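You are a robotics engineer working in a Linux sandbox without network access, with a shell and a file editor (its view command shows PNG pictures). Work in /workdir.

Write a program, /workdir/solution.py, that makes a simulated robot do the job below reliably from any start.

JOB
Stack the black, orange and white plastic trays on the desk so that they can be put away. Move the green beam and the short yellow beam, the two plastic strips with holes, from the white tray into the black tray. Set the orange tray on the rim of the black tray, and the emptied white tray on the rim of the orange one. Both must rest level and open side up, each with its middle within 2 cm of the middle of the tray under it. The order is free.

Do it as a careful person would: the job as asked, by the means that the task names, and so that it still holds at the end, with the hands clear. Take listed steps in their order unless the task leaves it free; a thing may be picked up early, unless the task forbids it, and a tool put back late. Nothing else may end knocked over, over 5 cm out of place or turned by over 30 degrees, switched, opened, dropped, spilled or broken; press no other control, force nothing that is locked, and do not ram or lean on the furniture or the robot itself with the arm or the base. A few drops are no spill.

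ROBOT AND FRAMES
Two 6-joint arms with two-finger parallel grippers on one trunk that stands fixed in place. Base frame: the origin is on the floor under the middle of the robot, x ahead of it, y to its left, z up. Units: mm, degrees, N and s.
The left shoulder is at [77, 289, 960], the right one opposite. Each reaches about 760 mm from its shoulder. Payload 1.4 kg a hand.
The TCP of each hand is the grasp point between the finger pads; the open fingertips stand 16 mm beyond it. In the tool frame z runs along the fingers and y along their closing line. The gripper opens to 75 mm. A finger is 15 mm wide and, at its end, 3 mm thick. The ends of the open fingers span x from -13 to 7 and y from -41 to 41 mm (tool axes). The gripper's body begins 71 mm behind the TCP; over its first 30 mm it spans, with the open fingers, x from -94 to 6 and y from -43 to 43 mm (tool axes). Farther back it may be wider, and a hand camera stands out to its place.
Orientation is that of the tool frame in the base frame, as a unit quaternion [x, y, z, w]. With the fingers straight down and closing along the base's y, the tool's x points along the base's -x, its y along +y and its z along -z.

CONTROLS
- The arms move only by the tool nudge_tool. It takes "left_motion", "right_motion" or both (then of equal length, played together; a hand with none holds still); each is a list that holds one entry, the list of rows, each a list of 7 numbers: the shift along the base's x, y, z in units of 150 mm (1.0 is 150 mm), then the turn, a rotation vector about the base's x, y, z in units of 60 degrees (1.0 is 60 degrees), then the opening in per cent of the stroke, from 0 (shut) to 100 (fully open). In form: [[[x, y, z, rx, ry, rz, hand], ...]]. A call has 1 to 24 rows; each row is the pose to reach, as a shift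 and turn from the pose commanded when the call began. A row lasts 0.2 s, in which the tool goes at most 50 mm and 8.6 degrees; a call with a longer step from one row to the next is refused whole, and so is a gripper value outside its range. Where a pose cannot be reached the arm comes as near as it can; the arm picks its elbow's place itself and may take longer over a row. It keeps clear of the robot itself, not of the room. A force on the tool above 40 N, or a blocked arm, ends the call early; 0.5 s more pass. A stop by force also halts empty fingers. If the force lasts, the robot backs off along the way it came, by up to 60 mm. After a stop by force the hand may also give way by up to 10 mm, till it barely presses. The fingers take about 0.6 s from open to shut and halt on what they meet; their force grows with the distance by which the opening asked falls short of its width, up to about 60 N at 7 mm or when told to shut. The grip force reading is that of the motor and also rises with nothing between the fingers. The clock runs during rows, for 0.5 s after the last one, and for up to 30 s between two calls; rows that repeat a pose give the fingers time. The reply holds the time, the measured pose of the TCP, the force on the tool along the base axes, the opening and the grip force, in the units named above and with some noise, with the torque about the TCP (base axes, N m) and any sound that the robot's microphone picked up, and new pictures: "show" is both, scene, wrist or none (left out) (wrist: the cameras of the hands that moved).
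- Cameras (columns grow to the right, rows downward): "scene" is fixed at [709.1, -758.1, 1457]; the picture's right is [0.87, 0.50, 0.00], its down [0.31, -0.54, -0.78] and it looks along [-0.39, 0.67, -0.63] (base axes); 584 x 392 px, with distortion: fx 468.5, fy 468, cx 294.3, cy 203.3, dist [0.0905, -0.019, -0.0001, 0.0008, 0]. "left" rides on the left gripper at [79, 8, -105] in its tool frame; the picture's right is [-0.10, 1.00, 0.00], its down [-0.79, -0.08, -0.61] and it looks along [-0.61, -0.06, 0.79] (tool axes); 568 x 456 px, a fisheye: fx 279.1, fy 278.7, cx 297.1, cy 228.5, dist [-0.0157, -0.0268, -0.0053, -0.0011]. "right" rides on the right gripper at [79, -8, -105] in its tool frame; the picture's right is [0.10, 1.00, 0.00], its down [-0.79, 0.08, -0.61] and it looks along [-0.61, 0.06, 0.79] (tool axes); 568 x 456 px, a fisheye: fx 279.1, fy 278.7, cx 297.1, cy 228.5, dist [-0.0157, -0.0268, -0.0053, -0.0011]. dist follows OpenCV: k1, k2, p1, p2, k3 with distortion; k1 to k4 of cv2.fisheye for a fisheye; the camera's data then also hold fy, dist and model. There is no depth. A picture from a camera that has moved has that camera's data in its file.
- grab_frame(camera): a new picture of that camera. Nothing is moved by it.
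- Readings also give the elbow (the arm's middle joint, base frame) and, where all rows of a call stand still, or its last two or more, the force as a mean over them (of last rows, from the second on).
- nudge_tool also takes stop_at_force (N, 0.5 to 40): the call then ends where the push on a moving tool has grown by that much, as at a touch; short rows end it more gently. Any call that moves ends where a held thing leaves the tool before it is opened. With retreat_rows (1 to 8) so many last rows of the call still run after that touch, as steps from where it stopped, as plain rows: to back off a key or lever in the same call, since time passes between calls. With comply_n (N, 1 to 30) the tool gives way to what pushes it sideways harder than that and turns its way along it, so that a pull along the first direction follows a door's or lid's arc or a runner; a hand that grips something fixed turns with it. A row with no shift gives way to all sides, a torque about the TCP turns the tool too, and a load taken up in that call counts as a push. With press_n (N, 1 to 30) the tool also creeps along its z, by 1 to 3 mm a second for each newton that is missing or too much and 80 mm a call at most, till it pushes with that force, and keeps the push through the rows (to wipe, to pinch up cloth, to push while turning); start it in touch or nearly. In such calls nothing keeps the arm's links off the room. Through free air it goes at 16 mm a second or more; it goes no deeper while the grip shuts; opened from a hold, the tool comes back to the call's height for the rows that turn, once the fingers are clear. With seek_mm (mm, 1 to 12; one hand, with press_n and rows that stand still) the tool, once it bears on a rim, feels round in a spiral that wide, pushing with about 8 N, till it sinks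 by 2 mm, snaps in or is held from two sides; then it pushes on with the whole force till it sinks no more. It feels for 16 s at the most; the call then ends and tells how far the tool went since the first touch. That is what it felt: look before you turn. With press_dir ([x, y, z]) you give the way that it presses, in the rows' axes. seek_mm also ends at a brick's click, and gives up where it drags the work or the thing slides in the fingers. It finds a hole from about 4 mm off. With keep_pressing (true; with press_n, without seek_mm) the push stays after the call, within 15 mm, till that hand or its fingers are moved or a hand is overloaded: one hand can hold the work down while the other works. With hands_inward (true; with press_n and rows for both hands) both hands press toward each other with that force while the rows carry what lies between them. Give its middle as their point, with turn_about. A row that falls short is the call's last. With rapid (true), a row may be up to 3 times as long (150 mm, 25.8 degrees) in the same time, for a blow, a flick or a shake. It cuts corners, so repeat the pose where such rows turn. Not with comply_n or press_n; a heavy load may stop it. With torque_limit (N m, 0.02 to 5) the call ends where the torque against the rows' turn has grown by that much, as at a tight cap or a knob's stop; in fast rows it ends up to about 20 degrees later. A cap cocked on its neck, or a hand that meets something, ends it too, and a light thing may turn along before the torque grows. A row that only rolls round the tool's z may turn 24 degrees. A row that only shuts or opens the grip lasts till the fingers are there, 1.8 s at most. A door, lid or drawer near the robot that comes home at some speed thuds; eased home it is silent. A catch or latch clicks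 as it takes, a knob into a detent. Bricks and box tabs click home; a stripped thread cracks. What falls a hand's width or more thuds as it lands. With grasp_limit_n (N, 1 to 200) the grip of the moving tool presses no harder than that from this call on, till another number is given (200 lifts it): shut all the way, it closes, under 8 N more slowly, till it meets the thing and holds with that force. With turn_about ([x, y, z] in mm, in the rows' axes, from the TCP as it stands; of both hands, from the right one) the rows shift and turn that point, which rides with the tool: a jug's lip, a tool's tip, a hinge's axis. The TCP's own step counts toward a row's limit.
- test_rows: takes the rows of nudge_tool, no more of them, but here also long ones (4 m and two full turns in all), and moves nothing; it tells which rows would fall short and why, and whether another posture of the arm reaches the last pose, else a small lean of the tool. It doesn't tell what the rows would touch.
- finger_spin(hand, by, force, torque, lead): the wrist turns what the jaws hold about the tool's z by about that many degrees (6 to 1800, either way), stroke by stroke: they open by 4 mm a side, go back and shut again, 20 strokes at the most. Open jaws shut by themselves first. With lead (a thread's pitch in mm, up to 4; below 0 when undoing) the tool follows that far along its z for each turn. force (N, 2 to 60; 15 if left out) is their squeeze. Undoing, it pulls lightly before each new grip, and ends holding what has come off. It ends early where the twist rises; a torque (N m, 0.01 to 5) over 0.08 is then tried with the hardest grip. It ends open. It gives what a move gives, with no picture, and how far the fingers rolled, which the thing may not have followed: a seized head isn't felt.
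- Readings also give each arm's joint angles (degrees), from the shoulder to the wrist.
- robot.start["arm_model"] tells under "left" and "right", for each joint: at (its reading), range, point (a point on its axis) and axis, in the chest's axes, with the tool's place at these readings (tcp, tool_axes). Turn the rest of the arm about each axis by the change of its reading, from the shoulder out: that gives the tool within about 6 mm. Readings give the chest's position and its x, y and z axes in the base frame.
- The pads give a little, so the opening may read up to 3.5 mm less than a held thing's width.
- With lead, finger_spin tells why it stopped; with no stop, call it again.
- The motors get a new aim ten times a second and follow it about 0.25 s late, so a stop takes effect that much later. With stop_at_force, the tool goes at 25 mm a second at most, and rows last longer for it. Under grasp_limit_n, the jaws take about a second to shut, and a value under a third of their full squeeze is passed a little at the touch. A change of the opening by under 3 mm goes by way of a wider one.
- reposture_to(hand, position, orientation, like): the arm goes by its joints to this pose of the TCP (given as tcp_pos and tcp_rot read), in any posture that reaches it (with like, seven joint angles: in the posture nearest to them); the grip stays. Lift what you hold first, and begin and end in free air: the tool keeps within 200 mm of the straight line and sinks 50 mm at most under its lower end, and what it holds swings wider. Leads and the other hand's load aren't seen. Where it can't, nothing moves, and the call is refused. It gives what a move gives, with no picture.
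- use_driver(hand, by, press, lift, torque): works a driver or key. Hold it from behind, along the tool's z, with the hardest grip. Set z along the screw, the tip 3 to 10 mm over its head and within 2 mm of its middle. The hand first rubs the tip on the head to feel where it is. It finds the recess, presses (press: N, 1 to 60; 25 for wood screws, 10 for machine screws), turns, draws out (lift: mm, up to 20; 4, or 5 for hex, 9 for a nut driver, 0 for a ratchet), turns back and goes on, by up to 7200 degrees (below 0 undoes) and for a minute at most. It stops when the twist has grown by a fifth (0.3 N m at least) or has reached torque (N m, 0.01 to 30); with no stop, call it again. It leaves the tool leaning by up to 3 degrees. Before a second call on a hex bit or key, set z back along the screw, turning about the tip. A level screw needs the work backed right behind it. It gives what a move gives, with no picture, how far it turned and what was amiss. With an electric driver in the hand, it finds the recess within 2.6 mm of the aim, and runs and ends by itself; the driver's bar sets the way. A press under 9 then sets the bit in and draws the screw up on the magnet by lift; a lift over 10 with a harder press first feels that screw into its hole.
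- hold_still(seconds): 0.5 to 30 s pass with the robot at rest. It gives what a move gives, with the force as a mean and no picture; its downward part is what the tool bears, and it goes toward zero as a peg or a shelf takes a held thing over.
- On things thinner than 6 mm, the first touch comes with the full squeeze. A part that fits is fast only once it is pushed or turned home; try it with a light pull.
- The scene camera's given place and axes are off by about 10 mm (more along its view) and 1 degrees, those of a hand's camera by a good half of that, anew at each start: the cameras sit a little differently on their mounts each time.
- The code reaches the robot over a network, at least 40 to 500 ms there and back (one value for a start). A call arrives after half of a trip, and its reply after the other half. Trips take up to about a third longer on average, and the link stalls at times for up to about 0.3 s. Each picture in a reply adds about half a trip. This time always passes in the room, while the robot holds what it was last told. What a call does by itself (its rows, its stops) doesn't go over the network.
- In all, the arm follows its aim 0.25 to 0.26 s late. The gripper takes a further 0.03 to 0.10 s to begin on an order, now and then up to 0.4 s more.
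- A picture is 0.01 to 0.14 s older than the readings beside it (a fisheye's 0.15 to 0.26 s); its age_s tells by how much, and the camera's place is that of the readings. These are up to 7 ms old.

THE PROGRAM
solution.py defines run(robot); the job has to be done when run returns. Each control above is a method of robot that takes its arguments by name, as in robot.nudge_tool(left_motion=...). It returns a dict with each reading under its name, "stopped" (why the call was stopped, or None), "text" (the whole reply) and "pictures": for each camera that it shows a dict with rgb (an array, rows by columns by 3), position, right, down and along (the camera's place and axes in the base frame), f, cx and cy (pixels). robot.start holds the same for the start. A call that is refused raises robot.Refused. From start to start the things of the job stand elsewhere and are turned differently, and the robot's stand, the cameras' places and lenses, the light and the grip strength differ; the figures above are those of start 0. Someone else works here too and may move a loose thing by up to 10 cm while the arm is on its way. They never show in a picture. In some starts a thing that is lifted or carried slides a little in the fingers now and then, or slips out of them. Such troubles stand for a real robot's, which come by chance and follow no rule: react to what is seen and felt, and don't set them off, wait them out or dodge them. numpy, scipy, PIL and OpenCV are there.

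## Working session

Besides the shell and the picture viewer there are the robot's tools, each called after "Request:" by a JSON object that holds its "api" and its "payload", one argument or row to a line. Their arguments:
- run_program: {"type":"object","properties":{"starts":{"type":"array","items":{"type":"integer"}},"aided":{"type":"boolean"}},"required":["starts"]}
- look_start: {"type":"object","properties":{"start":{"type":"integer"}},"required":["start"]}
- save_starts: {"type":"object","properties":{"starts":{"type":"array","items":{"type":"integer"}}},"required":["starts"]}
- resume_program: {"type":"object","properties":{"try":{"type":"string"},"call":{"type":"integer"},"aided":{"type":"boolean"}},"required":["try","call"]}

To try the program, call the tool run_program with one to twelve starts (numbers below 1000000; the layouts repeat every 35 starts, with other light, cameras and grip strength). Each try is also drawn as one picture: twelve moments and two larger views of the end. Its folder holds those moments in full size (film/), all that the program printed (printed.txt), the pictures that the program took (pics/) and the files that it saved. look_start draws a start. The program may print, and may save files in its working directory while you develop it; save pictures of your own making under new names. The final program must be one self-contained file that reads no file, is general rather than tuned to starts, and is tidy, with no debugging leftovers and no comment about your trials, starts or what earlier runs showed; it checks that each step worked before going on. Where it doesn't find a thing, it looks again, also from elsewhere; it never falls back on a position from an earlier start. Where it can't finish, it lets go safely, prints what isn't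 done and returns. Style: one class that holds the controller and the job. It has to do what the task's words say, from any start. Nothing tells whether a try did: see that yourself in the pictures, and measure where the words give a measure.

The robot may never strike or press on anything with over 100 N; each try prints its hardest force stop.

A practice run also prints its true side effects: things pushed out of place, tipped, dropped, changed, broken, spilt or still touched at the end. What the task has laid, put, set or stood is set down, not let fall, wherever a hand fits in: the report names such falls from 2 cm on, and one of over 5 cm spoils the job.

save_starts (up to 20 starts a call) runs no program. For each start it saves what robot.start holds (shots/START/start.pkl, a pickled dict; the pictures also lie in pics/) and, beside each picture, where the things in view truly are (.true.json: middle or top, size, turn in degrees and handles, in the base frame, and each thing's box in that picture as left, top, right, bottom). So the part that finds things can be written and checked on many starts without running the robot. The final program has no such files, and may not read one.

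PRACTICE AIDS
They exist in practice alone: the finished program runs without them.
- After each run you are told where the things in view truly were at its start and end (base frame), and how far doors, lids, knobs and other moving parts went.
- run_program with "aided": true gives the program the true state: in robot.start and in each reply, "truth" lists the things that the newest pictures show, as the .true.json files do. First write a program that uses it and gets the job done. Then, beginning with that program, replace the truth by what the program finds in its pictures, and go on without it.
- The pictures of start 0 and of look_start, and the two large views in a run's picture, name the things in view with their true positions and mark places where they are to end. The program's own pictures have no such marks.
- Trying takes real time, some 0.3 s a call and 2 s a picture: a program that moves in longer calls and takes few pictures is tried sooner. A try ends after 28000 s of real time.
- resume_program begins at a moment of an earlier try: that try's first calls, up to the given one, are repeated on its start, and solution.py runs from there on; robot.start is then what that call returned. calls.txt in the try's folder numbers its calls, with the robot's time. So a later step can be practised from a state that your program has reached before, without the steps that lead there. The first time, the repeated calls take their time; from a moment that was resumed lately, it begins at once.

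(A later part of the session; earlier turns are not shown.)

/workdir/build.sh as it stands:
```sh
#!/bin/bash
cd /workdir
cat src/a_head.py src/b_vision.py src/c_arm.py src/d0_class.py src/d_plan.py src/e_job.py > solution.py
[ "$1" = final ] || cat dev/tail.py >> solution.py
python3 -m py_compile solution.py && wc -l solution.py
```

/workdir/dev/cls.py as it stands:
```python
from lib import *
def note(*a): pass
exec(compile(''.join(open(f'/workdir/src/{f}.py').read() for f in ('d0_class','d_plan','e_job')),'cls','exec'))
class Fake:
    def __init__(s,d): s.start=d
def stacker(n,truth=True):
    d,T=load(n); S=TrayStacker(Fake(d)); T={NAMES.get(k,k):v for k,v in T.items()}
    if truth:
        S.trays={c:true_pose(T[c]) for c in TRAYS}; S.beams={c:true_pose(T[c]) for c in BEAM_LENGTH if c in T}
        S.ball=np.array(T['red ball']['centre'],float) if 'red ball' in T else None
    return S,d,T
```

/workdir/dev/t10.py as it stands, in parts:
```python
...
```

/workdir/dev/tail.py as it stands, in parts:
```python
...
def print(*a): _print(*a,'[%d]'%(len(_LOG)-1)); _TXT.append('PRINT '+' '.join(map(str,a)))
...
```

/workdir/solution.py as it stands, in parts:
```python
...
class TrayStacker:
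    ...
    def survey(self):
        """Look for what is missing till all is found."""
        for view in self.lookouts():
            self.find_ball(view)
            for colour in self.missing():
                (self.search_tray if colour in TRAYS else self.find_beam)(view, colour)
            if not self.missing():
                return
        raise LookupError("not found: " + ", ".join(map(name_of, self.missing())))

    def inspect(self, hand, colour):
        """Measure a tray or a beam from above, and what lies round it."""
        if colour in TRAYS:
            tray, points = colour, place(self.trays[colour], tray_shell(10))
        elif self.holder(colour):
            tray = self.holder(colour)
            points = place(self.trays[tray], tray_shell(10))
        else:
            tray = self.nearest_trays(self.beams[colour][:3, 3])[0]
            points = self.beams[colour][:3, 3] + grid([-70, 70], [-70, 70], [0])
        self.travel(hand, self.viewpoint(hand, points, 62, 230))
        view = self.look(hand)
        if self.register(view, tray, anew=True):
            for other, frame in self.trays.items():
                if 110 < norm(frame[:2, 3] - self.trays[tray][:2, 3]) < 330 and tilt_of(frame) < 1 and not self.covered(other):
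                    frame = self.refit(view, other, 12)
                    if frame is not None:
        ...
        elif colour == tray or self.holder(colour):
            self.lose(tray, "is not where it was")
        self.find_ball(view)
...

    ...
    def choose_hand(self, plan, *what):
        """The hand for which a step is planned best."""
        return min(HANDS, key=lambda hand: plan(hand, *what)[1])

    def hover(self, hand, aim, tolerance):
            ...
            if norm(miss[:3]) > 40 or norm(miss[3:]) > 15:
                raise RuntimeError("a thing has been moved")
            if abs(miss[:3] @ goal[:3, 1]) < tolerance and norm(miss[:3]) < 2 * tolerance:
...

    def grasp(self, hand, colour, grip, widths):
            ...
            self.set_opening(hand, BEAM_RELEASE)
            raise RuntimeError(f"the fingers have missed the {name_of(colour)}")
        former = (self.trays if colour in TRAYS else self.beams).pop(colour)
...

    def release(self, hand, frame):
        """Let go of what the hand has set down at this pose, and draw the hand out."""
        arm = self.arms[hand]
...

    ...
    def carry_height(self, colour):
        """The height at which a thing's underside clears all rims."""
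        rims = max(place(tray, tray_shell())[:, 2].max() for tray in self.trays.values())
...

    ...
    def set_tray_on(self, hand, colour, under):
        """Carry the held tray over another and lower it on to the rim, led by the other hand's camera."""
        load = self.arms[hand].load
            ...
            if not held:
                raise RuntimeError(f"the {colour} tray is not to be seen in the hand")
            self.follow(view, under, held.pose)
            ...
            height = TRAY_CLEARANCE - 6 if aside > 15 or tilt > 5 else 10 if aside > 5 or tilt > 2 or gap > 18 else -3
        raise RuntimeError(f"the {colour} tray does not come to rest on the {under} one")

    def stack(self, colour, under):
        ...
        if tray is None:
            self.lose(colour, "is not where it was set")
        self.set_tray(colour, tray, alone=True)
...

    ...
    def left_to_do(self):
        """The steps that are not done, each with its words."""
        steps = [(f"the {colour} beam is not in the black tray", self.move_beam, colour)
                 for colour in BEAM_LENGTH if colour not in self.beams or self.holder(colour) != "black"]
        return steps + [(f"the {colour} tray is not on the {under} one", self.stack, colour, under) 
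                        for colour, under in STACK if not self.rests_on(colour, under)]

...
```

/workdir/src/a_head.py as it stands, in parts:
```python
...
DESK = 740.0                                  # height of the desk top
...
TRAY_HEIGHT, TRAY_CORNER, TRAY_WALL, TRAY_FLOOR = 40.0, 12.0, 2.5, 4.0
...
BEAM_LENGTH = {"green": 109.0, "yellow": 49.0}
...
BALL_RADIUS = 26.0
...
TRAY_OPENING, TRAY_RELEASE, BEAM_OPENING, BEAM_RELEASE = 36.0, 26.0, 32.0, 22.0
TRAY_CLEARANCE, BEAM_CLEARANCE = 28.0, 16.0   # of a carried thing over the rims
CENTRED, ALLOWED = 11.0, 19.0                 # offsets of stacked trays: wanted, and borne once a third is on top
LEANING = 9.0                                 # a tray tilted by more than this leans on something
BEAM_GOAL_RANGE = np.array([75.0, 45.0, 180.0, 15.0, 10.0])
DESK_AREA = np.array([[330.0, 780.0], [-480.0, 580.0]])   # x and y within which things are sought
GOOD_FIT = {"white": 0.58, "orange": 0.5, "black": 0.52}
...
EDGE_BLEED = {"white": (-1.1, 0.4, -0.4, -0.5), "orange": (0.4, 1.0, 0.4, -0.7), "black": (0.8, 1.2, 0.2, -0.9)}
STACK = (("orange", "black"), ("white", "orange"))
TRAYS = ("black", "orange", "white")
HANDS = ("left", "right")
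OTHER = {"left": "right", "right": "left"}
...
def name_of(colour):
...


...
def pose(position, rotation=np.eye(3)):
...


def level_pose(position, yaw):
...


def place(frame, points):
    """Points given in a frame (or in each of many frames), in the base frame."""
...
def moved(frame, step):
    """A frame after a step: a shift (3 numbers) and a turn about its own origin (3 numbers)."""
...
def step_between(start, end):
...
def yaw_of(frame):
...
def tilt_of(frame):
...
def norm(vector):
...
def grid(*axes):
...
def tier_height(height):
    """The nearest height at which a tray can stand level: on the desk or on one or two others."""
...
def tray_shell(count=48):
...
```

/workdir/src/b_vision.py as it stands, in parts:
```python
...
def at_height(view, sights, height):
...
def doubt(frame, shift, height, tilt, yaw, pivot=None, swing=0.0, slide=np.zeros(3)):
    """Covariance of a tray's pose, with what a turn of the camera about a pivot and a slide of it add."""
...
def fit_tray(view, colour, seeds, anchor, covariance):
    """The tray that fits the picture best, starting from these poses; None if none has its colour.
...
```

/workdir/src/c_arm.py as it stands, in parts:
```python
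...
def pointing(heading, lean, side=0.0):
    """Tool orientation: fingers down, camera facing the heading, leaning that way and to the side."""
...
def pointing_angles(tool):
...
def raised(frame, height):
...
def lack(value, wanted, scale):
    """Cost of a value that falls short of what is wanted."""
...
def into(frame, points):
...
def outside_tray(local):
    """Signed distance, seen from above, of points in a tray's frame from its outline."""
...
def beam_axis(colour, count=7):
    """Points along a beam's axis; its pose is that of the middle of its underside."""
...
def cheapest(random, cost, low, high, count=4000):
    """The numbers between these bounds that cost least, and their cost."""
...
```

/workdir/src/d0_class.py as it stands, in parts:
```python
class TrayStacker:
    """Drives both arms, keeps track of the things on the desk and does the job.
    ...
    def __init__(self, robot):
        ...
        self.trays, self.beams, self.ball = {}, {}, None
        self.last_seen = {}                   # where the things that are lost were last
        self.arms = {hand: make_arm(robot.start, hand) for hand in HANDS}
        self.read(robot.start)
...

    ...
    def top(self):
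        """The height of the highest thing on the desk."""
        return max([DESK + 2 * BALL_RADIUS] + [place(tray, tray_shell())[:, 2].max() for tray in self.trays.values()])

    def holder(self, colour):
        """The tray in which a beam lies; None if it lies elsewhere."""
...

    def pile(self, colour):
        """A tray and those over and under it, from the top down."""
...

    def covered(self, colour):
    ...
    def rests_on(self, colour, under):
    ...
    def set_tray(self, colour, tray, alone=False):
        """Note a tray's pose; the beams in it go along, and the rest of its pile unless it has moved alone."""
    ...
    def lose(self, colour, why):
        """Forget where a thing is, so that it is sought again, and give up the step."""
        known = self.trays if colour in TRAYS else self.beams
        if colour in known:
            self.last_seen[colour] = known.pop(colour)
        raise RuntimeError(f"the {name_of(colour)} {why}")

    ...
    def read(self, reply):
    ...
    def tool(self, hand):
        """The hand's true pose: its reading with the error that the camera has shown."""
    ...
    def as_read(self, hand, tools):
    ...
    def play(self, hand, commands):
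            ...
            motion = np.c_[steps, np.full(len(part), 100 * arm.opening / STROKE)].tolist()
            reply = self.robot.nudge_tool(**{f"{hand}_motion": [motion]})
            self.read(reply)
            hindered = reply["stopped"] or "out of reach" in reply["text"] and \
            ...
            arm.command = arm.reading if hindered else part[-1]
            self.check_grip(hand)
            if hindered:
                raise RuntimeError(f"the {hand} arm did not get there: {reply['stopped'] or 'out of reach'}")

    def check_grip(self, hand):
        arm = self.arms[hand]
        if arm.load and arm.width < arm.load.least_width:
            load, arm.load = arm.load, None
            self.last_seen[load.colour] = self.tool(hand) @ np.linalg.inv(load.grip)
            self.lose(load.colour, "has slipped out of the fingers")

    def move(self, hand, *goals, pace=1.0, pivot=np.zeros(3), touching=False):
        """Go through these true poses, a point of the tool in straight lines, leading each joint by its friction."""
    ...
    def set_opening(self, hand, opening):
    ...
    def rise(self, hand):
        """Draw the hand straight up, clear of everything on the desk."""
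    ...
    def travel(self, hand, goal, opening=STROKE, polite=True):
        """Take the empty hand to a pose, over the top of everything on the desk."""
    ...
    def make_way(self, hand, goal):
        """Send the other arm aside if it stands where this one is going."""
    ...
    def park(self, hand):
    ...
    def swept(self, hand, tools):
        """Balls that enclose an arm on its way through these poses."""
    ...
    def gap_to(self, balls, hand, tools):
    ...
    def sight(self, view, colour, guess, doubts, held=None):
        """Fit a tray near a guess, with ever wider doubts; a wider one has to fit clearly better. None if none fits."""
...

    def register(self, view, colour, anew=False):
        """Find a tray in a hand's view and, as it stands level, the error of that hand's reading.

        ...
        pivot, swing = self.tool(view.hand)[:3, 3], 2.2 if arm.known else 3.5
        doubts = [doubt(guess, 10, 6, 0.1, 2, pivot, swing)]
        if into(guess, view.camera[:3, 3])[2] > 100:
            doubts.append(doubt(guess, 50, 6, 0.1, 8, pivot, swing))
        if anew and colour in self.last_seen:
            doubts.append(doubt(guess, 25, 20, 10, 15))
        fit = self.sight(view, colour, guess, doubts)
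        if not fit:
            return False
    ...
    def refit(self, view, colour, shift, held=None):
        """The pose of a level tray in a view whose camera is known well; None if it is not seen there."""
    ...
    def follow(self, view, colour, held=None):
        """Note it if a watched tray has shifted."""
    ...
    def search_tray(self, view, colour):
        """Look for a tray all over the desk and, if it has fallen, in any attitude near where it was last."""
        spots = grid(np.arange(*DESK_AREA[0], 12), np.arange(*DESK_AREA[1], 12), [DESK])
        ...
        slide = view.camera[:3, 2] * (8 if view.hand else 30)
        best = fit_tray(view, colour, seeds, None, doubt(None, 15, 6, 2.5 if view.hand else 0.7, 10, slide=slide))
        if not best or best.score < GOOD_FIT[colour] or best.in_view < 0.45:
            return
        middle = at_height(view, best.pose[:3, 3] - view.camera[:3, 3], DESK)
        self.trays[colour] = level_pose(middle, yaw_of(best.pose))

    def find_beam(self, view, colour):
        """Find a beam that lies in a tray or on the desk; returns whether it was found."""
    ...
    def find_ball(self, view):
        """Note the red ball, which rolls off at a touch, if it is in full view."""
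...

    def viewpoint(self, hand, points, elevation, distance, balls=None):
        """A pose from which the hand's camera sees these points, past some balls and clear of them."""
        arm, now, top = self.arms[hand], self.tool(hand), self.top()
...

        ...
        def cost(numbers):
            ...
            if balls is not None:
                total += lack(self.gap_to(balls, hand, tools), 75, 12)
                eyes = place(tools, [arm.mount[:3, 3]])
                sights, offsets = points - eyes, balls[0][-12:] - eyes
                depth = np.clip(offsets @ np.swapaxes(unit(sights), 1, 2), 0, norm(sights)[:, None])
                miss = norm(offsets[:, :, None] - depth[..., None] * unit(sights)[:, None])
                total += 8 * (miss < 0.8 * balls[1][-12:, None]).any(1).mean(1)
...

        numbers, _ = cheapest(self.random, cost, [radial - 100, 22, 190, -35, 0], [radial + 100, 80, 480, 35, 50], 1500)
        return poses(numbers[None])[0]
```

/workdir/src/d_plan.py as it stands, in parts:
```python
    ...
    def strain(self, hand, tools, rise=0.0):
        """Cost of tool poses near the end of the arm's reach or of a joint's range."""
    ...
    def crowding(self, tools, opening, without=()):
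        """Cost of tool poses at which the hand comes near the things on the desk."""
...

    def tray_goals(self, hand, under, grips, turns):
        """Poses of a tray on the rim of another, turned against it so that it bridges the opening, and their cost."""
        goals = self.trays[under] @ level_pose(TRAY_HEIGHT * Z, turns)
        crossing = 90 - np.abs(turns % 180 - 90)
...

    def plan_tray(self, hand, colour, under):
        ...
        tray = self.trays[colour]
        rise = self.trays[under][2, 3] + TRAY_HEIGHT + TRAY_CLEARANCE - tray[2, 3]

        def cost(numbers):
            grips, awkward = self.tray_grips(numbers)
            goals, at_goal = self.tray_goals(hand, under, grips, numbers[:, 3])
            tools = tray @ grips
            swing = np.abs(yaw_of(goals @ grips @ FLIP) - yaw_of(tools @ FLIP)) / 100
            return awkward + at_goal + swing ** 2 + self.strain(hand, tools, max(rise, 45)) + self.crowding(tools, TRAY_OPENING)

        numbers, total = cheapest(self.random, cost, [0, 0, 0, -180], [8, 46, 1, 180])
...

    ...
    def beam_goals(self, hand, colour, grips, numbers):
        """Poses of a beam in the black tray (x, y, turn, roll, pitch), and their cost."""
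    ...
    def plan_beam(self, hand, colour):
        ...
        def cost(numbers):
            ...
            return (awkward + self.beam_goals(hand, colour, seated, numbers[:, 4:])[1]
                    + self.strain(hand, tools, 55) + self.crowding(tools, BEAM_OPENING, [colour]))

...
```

```bash
cd /workdir; cp -r src dev/src_v2; python3 - <<'E'
def sub(f,*pairs):
    p='/workdir/src/'+f; s=open(p).read()
    for a,b in pairs:
        assert s.count(a)==1,(f,a,s.count(a)); s=s.replace(a,b)
    open(p,'w').write(s)
sub('a_head.py',
("LEANING = 9.0                                 # a tray tilted by more than this leans on something\n",
 "LEANING = 7.5                                 # a tray tilted by more than this leans on something\n"
 "LOW_EYE, HOVER_EYE = 100.0, 135.0             # a hand camera's height over a thing: least useful, and wanted\n"))
sub('d0_class.py',
("        self.last_seen = {}                   # where the things that are lost were last\n",
 "        self.last_seen = {}                   # where the things that have been lost were last\n"
 "        self.homes = {}                       # where the trays that have been lifted stood on the desk\n"),
('''        """The height of the highest thing on the desk."""
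        return max([DESK + 2 * BALL_RADIUS] + [place(tray, tray_shell())[:, 2].max() for tray in self.trays.values()])
''','''        """The height of the highest thing on the desk; a tray whose place is not known may lie on top."""
        rims = [place(tray, tray_shell())[:, 2].max() for tray in self.trays.values()]
        return max(DESK + 2 * BALL_RADIUS, max(rims, default=DESK) + TRAY_HEIGHT * (len(TRAYS) - len(rims)))

    def register_of(self, colour):
        return self.trays if colour in TRAYS else self.beams

    def nearest_trays(self, point):
        return sorted(self.trays, key=lambda colour: norm(self.trays[colour][:2, 3] - point[:2]))
'''.replace('register_of','poses_of')),
('''    def pile(self, colour):''','''    def put_away(self, colour):
        """Whether a beam lies in the black tray with both its ends."""
        return (colour in self.beams and self.holder(colour) == "black"
                and outside_tray(into(self.trays["black"], place(self.beams[colour], beam_axis(colour)))).max() < 0)

    def pile(self, colour):'''),
('''        known = self.trays if colour in TRAYS else self.beams
        if colour in known:
            self.last_seen[colour] = known.pop(colour)
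''','''        if colour in self.poses_of(colour):
            self.last_seen[colour] = self.poses_of(colour).pop(colour)[:3, 3]
'''),
('''            reply = self.robot.nudge_tool(**{f"{hand}_motion": [motion]})
''','''            before = self.tool(hand)
            reply = self.robot.nudge_tool(**{f"{hand}_motion": [motion]})
'''),
("            self.check_grip(hand)\n","            self.check_grip(hand, before)\n"),
('''    def check_grip(self, hand):
        arm = self.arms[hand]
''','''    def check_grip(self, hand, before):
        """Give up the step if the hand has lost its load since it was at this pose."""
        arm = self.arms[hand]
'''),
("            self.last_seen[load.colour] = self.tool(hand) @ np.linalg.inv(load.grip)\n",
 "            self.last_seen[load.colour] = ((before + self.tool(hand)) / 2 @ np.linalg.inv(load.grip))[:3, 3]\n"),
("    def register(self, view, colour, anew=False):","    def register(self, view, colour, anew=False, held=None):"),
('''        doubts = [doubt(guess, 10, 6, 0.1, 2, pivot, swing)]
        if into(guess, view.camera[:3, 3])[2] > 100:
            doubts.append(doubt(guess, 50, 6, 0.1, 8, pivot, swing))
''','''        doubts = [doubt(guess, 10, 6, 0.1, 2, pivot, swing), doubt(guess, 50, 6, 0.1, 8, pivot, swing)]
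'''),
("        fit = self.sight(view, colour, guess, doubts)\n","        fit = self.sight(view, colour, guess, doubts, held)\n"),
('''        """Look for a tray all over the desk and, if it has fallen, in any attitude near where it was last."""''',
 '''        """Look for a tray all over the desk and, if it has been lost, also on and against the others."""'''),
('''        best = fit_tray(view, colour, seeds, None, doubt(None, 15, 6, 2.5 if view.hand else 0.7, 10, slide=slide))
        if not best or best.score < GOOD_FIT[colour] or best.in_view < 0.45:
            return
        middle = at_height(view, best.pose[:3, 3] - view.camera[:3, 3], DESK)
        self.trays[colour] = level_pose(middle, yaw_of(best.pose))
''','''        fits = [fit_tray(view, colour, seeds, None, doubt(None, 15, 6, 2.5 if view.hand else 0.7, 10, slide=slide))]
        for tray in self.trays.values() if colour in self.last_seen else ():
            steps = self.random.uniform([-170, -170, 10, -22, -22, 0], [170, 170, 45, 22, 22, 180], (25000, 6))
            seeds = moved(level_pose(tray[:3, 3], steps[:, 5]), steps * [1, 1, 1, 1, 1, 0])
            fits.append(fit_tray(view, colour, seeds, None, doubt(None, 15, 20, 10, 10)))
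        fits = [fit for fit in fits if fit and fit.score > GOOD_FIT[colour] and fit.in_view > 0.45]
        if fits:
            tray = max(fits, key=lambda fit: fit.score - 0.04 * (tilt_of(fit.pose) > LEANING)).pose
            if tilt_of(tray) < LEANING or colour not in self.last_seen:
                height = tier_height(tray[2, 3]) if colour in self.last_seen else DESK
                tray = level_pose(at_height(view, tray[:3, 3] - view.camera[:3, 3], height), yaw_of(tray))
            self.trays[colour] = tray
'''),
('''        """A pose from which the hand's camera sees these points, past some balls and clear of them."""''',
 '''        """A pose from which the hand's camera sees these points, and its cost.

        The balls enclose the other arm on its way, from where it is now to where it is to work."""'''),
('''                total += lack(self.gap_to(balls, hand, tools), 75, 12)
''','''                total += lack(self.gap_to(balls, hand, tools), 75, 12)
                for share in (0.35, 0.7):
                    passed = moved(now, share * step_between(now, tools))
                    total += lack(self.gap_to((balls[0][:12], balls[1][:12]), hand, passed), 55, 10)
'''),
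('''        numbers, _ = cheapest(self.random, cost, [radial - 100, 22, 190, -35, 0], [radial + 100, 80, 480, 35, 50], 1500)
        return poses(numbers[None])[0]
''','''        low, high = [radial - 100, 22, 190, -35, 0], [radial + 100, 80, 480, 35, 50]
        numbers, total = cheapest(self.random, cost, low, high, 1500)
        return poses(numbers[None])[0], total

'''))
sub('d_plan.py',
('''    def tray_goals(self, hand, under, grips, turns):
        """Poses of a tray on the rim of another, turned against it so that it bridges the opening, and their cost."""
''','''    def tray_goals(self, hand, colour, under, grips, turns):
        """Poses of a tray on the rim of another, turned against it so that it bridges the opening, and their cost.

        With none under it, the tray goes back to where it stood on the desk."""
        if under is None:
            goals = self.homes[colour] @ level_pose(np.zeros(3), 180 * np.round(turns / 180))
            return goals, self.strain(hand, goals @ grips, 100) + self.crowding(goals @ grips, TRAY_RELEASE)
'''),
('''        rise = self.trays[under][2, 3] + TRAY_HEIGHT + TRAY_CLEARANCE - tray[2, 3]
''',''),
("self.tray_goals(hand, under, grips, numbers[:, 3])","self.tray_goals(hand, colour, under, grips, numbers[:, 3])"),
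('''            return awkward + at_goal + swing ** 2 + self.strain(hand, tools, max(rise, 45)) + self.crowding(tools, TRAY_OPENING)
''','''            across = (goals[:, 1, 3] - tray[1, 3]) * np.sign(self.arms[hand].base[1]) > 100
            return (awkward + at_goal + swing ** 2 + 4 * across
                    + self.strain(hand, tools, 90) + self.crowding(tools, TRAY_OPENING))
'''),
("self.strain(hand, tools, 55) + self.crowding(tools, BEAM_OPENING","self.strain(hand, tools, 75) + self.crowding(tools, BEAM_OPENING"))
E
cat > src/e_job.py <<'E'
    # ------------------------------------------------------------ finding things

    def missing(self):
        return [colour for colour in (*TRAYS, *BEAM_LENGTH) if colour not in self.poses_of(colour)]

    def lookouts(self):
        """Views of the desk: from the fixed camera or where a thing was lost, then from ever other places."""
        spots = [self.last_seen[colour] * [1, 1, 0] for colour in self.missing() if colour in self.last_seen]
        if not spots:
            yield self.look("scene")
            self.withdraw()
            yield self.look("scene")
        for spot in [*spots, *grid([500, 620], [-240, -60, 100, 320], [0])]:
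            points = spot + grid([-110, 110], [-110, 110], [DESK, self.top() - TRAY_HEIGHT])
            nearer, farther = HANDS if spot[1] > 90 else HANDS[::-1]
            for hand in [nearer] + [farther] * int(abs(spot[1]) < 150):
                self.travel(hand, self.viewpoint(hand, points, 65, 300)[0])
                view = self.look(hand)
                any(self.register(view, colour) for colour in self.nearest_trays(spot)[:2])
                yield view

    def survey(self):
        """Look for what is missing till all is found."""
        for view in self.lookouts():
            self.find_ball(view)
            for colour in self.missing():
                (self.search_tray if colour in TRAYS else self.find_beam)(view, colour)
            if not self.missing():
                return
        raise LookupError("not found: " + ", ".join(map(name_of, self.missing())))

    def landmark(self, colour):
        """The tray by which a hand finds its way to a thing."""
        return colour if colour in TRAYS else self.holder(colour) or self.nearest_trays(self.beams[colour][:3, 3])[0]

    def inspect(self, hand, colour):
        """Measure a tray or a beam from above, and what lies round it."""
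        tray = self.landmark(colour)
        loose = colour != tray and not self.holder(colour)
        points = place(self.beams[colour], grid([-70, 70], [-70, 70], [0])) if loose else place(self.trays[tray], tray_shell(10))
        self.travel(hand, self.viewpoint(hand, points, 62, 230)[0])
        view = self.look(hand)
        if self.register(view, tray, anew=not loose):
            for other, frame in self.trays.items():
                if 110 < norm(frame[:2, 3] - self.trays[tray][:2, 3]) < 330 and tilt_of(frame) < 1 and not self.covered(other):
                    frame = self.refit(view, other, 12)
                    if frame is not None:
                        self.set_tray(other, frame)
        elif not loose:
            self.lose(tray, "is not where it was")
        self.find_ball(view)
        for beam in list(self.beams):
            if self.landmark(beam) == tray and not self.covered(tray) and not self.find_beam(view, beam) and beam == colour:
                self.lose(beam, "is not where it was")

    # ------------------------------------------------------------ handling

    def choose_hand(self, plan, colour, *goal):
        """The hand for which a step is planned best."""
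        return min(HANDS, key=lambda hand: plan(hand, colour, *goal)[1])

    def hover_height(self, hand, grip, least=50.0):
        """How far over a grip the hand stops, so that its camera looks down on the thing."""
        return max(least, HOVER_EYE - (grip @ self.arms[hand].mount)[2, 3])

    def descend(self, hand, goal, height, look):
        """Go down from this height to goal(0); wherever the camera is high enough, look and correct the way."""
        floor = (goal(0) @ self.arms[hand].mount)[2, 3] - DESK
        for stop, tolerance in ((height, 6), (20, 4))[:2 if floor + 20 > LOW_EYE else 1]:
            if stop < height:
                self.move(hand, goal(height - 10), goal(stop), pace=0.5)
            for _ in range(3):
                if not look(self.look(hand)) and stop == height:
                    raise RuntimeError("a thing is not where it was")
                miss = step_between(self.tool(hand), goal(stop))
                if norm(miss[:3]) > 40 or norm(miss[3:]) > 15:
                    raise RuntimeError("a thing has been moved")
                if abs(miss[:3] @ goal(stop)[:3, 1]) < tolerance and norm(miss[:3]) < 2 * tolerance:
                    break
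                self.move(hand, goal(stop), pace=0.5)
        self.move(hand, *[goal(stop - 10)] * (stop > 20), goal(0), pace=0.4, touching=True)

    def reach_for(self, hand, colour, plan, *goal):
        """Measure a thing, choose a grip and take the open fingers over it; returns the grip."""
        self.inspect(hand, colour)
        grip, _ = plan(hand, colour, *goal)
        over = self.poses_of(colour)[colour] @ raised(grip, self.hover_height(hand, grip))
        self.travel(hand, over, TRAY_OPENING if colour in TRAYS else BEAM_OPENING)
        return grip

    def grasp(self, hand, colour, grip):
        """Come down round a thing and shut the fingers on it."""
        arm, poses, tray = self.arms[hand], self.poses_of(colour), self.landmark(colour)

        def look(view):
            return self.register(view, tray) | (colour != tray and self.find_beam(view, colour))

        self.descend(hand, lambda height: poses[colour] @ raised(grip, height), self.hover_height(hand, grip), look)
        opening, (least, most) = arm.opening, WALL_GRIP if colour in TRAYS else BEAM_GRIP
        self.set_opening(hand, 0)
        if not least < arm.width < most:
            self.set_opening(hand, opening)
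            raise RuntimeError(f"the fingers have missed the {name_of(colour)}")
        if colour in TRAYS:
            self.homes.setdefault(colour, poses[colour])
        else:
            grip = pose(grip[:3, 3] * [1, 0, 1], pointing(*pointing_angles(grip)[:2]))
        arm.load = SimpleNamespace(colour=colour, grip=grip, least_width=least, former=poses.pop(colour), taken_at=arm.reading)

    def release(self, hand, frame):
        """Let go of what the hand has set down at this pose, and draw the hand out."""
        arm = self.arms[hand]
        colour, arm.load = arm.load.colour, None
        self.poses_of(colour)[colour] = frame
        self.set_opening(hand, TRAY_RELEASE if colour in TRAYS else BEAM_RELEASE)
        self.rise(hand)

    def carry_height(self, colour):
        """The height at which a thing's underside clears all rims."""
        rims = max(place(tray, tray_shell())[:, 2].max() for tray in self.trays.values())
        return rims + (TRAY_CLEARANCE if colour in TRAYS else BEAM_CLEARANCE)

    def lift(self, hand):
        """Raise or lower the load to the height at which it is carried."""
        load = self.arms[hand].load
        underside = tray_shell() if load.colour in TRAYS else beam_axis(load.colour) * [1, 1, 0]
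        lowest = place(self.tool(hand) @ np.linalg.inv(load.grip), underside)[:, 2].min()
        self.move(hand, raised(self.tool(hand), self.carry_height(load.colour) - lowest), pace=0.6)

    def put_back(self, hand):
        """Set a held thing down where it was taken from, or on whatever it meets there."""
        arm = self.arms[hand]
        load = arm.load
        goal = pose(load.taken_at[:3, 3] + arm.shift, load.taken_at[:3, :3] @ arm.twist)
        if norm(goal[:2, 3] - self.tool(hand)[:2, 3]) > 12:
            self.lift(hand)
            height = max(self.carry_height(load.colour) - load.former[2, 3], 0)
            self.move(hand, raised(goal, height), pace=0.7, pivot=np.linalg.inv(load.grip)[:3, 3])
        try:
            self.move(hand, goal, pace=0.4, touching=True)
        finally:
            if arm.load:
                self.release(hand, load.former)

    def withdraw(self):
        """Set down what is held and park both arms; one that is hemmed in has another turn after the other."""
        for hand in 2 * sorted(HANDS, key=lambda hand: bool(self.arms[hand].load)):
            try:
                if self.arms[hand].load:
                    self.put_back(hand)
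                self.park(hand)
            except (RuntimeError, self.robot.Refused) as trouble:
                print(trouble)

    # ------------------------------------------------------------ the beams

    def lay_beam(self, hand, colour):
        """Carry the held beam over the black tray and lay it on the floor, clear of the walls and the other beam."""
        grip = self.arms[hand].load.grip
        height = self.hover_height(hand, raised(grip, 20), TRAY_HEIGHT - TRAY_FLOOR + BEAM_CLEARANCE)

        def goal(over):
            return raised(self.beam_goals(hand, colour, grip, numbers[None])[0][0] @ grip, over)

        self.lift(hand)
        for _ in range(3):
            planned = self.trays["black"]
            numbers, _ = cheapest(self.random, lambda tries: self.beam_goals(hand, colour, grip, tries)[1],
                                  -BEAM_GOAL_RANGE, BEAM_GOAL_RANGE)
            over = goal(max(height, self.carry_height(colour) - DESK - TRAY_FLOOR))
            self.make_way(hand, over)
            self.move(hand, over, pivot=np.linalg.inv(grip)[:3, 3])
            self.register(self.look(hand), "black")
            if norm(self.trays["black"][:3, 3] - planned[:3, 3]) < 1:
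                break
        self.descend(hand, goal, height, lambda view: self.register(view, "black"))
        self.release(hand, goal(0) @ np.linalg.inv(grip))

    def move_beam(self, colour):
        hand = self.choose_hand(self.plan_beam, colour)
        self.grasp(hand, colour, self.reach_for(hand, colour, self.plan_beam))
        self.lay_beam(hand, colour)
        self.inspect(hand, colour)

    # ------------------------------------------------------------ the trays

    def tray_goal(self, hand, colour, under, grip):
        goals, costs = self.tray_goals(hand, colour, under, grip, np.arange(-180.0, 180.0))
        return goals[costs.argmin()]

    def watch(self, hand, under, goal, grip, held=None):
        """Set the other hand's camera on the tray on which this hand is to set another, if there is room for it."""
        other = OTHER[hand]
        shells = np.vstack([place(frame, tray_shell(8)) for frame in (self.trays[under], raised(goal, 20))])
        balls = self.swept(hand, [self.tool(hand), raised(goal @ grip, 60), goal @ grip])
        viewpoint, cost = self.viewpoint(other, shells, 40, 300, balls)
        note("viewpoint", viewpoint[:3, 3], float(cost))
        if cost > 14 and held is None:
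            self.park(other)
            return False
        self.travel(other, viewpoint, polite=False)
        if not self.register(self.look(other), under, held=held):
            self.lose(under, "is not where it was")
        return True

    def set_tray_on(self, hand, colour, under, watched):
        """Carry the held tray over another and lower it on to the rim, led by the other hand's camera."""
        load = self.arms[hand].load
        seat = np.linalg.inv(self.trays[under]) @ self.tray_goal(hand, colour, under, load.grip)
        self.lift(hand)
        height = self.carry_height(colour) - self.trays[under][2, 3] - TRAY_HEIGHT
        for _ in range(10):
            self.move(hand, raised(self.trays[under] @ seat @ load.grip, height), pace=1.0 if height > 20 else 0.4,
                      pivot=np.linalg.inv(load.grip)[:3, 3], touching=height < 5)
            guess = self.tool(hand) @ np.linalg.inv(load.grip)
            watched = watched or self.watch(hand, under, self.trays[under] @ seat, load.grip, guess)
            view = self.look(OTHER[hand])
            held = self.sight(view, colour, guess, [doubt(guess, 12, 7, 3, 4), doubt(guess, 25, 15, 12, 10)])
            if not held:
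                raise RuntimeError(f"the {colour} tray is not to be seen in the hand")
            self.follow(view, under, held.pose)
            load.grip = np.linalg.inv(held.pose) @ self.tool(hand)
            goal = self.trays[under] @ seat
            miss = step_between(goal, held.pose)
            aside, gap, tilt = norm(miss[:2]), miss[2], tilt_of(held.pose)
            note("held", held.score, miss)
            if height < 5 and aside < 6.5 and gap < 6 and tilt < 3:
                self.release(hand, level_pose([*held.pose[:2, 3], goal[2, 3]], yaw_of(held.pose)))
                return
            height = TRAY_CLEARANCE - 6 if aside > 15 or tilt > 5 else 10 if aside > 5 or tilt > 2 or gap > 18 else -3
        raise RuntimeError(f"the {colour} tray does not come to rest on the {under} one")

    def stack(self, colour, under):
        hand = self.choose_hand(self.plan_tray, colour, under)
        grip = self.reach_for(hand, colour, self.plan_tray, under)
        watched = self.watch(hand, under, self.tray_goal(hand, colour, under, grip), grip)
        self.grasp(hand, colour, grip)
        self.set_tray_on(hand, colour, under, watched)
        self.park(hand)
        view = self.look(OTHER[hand])
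        tray = self.refit(view, colour, 6)
        if tray is None:
            self.lose(colour, "is not where it was set")
        self.set_tray(colour, tray, alone=True)
        self.follow(view, under)
        note("seat", into(self.trays[under], tray[:3, 3]) @ self.trays[under][:3, :3].T)

    def set_aside(self, colour):
        """Take a tray off the pile and set it down where it stood at first."""
        if colour not in self.homes:
            raise LookupError(f"no place is known for the {colour} tray, which is in the way")
        hand = self.choose_hand(self.plan_tray, colour, None)
        self.grasp(hand, colour, self.reach_for(hand, colour, self.plan_tray, None))
        load = self.arms[hand].load
        load.former = self.tray_goal(hand, colour, None, load.grip)
        load.taken_at = self.as_read(hand, load.former @ load.grip)
        self.put_back(hand)

    # ------------------------------------------------------------ the job

    def left_to_do(self):
        """What is not done, in words."""
        return ([f"the {colour} beam is not in the black tray" for colour in BEAM_LENGTH if not self.put_away(colour)]
                + [f"the {colour} tray is not on the {under} one" for colour, under in STACK if not self.rests_on(colour, under)])

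    def next_step(self):
        """Do the first step that is not done, or first clear what lies in its way."""
        beams = [colour for colour in BEAM_LENGTH if not self.put_away(colour)]
        if beams:
            in_the_way = [self.pile(tray)[0] for tray in ("black", self.holder(beams[0]) or "black") if self.covered(tray)]
            return self.set_aside(in_the_way[0]) if in_the_way else self.move_beam(beams[0])
        colour, under = next(pair for pair in STACK if not self.rests_on(*pair))
        in_the_way = [self.pile(tray)[0] for tray in (colour, under) if self.covered(tray) and self.pile(tray)[0] != colour]
        return self.set_aside(in_the_way[0]) if in_the_way else self.stack(colour, under)

    def run(self):
        for _ in range(MOST_STEPS):
            try:
                if self.missing():
                    self.survey()
                if not self.arms["right"].known:
                    self.inspect("right", "black")
                if not self.left_to_do():
                    break
                self.next_step()
            except (RuntimeError, self.robot.Refused) as trouble:
                print(trouble)
                self.withdraw()
                if any(arm.load for arm in self.arms.values()):
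                    break
            except LookupError as trouble:
                print(trouble)
                break
        self.withdraw()
        print("; ".join(self.left_to_do()) or "done")


def run(robot):
    TrayStacker(robot).run()
E
python3 - <<'E'
p='/workdir/src/a_head.py'; s=open(p).read()
s=s.replace("TRAY_CLEARANCE, BEAM_CLEARANCE","WALL_GRIP, BEAM_GRIP = (1.0, 6.0), (5.0, 13.0)   # openings between which the fingers hold a thing\nTRAY_CLEARANCE, BEAM_CLEARANCE",1)
s=s.replace('STACK = (','MOST_STEPS = 24\nSTACK = (',1)
open(p,'w').write(s)
E
./build.sh; cat dev/t10a.txt
```

```text
1323 solution.py
31 [ 580. -230.] [647.  39.] [535. 255.] black@[733.  18.][ 31.  16. 107.]
22 [ 580. -230.] [639.   7.] [513. 294.] black@[718.  27.][20.  9. 51.]
12 [ 480. -180.] [539. 158.] [541. 379.]
7 [ 580. -280.] [649. -38.] [647. 295.] black@[719. -35.][ 10. 114.  18.]
23 [ 530. -180.] [563. 110.] [585. 329.]
```

```bash
cd /workdir; python3 - <<'E'
p='/workdir/src/e_job.py'; s=open(p).read()
a='''        floor = (goal(0) @ self.arms[hand].mount)[2, 3] - DESK
        for stop, tolerance in ((height, 6), (20, 4))[:2 if floor + 20 > LOW_EYE else 1]:
'''
assert a in s
s=s.replace(a,'''        for stop, tolerance in [(height, 6)] + [(20, 4)] * int(HOVER_EYE - height + 20 > LOW_EYE):
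''')
open(p,'w').write(s)
E
./build.sh; pkill -f t10.py; cat dev/t10a.txt
```

```text
1322 solution.py
31 [ 580. -230.] [647.  39.] [535. 255.] black@[733.  18.][ 31.  16. 107.]
22 [ 580. -230.] [639.   7.] [513. 294.] black@[718.  27.][20.  9. 51.]
12 [ 480. -180.] [539. 158.] [541. 379.]
7 [ 580. -280.] [649. -38.] [647. 295.] black@[719. -35.][ 10. 114.  18.]
23 [ 530. -180.] [563. 110.] [585. 329.]
```

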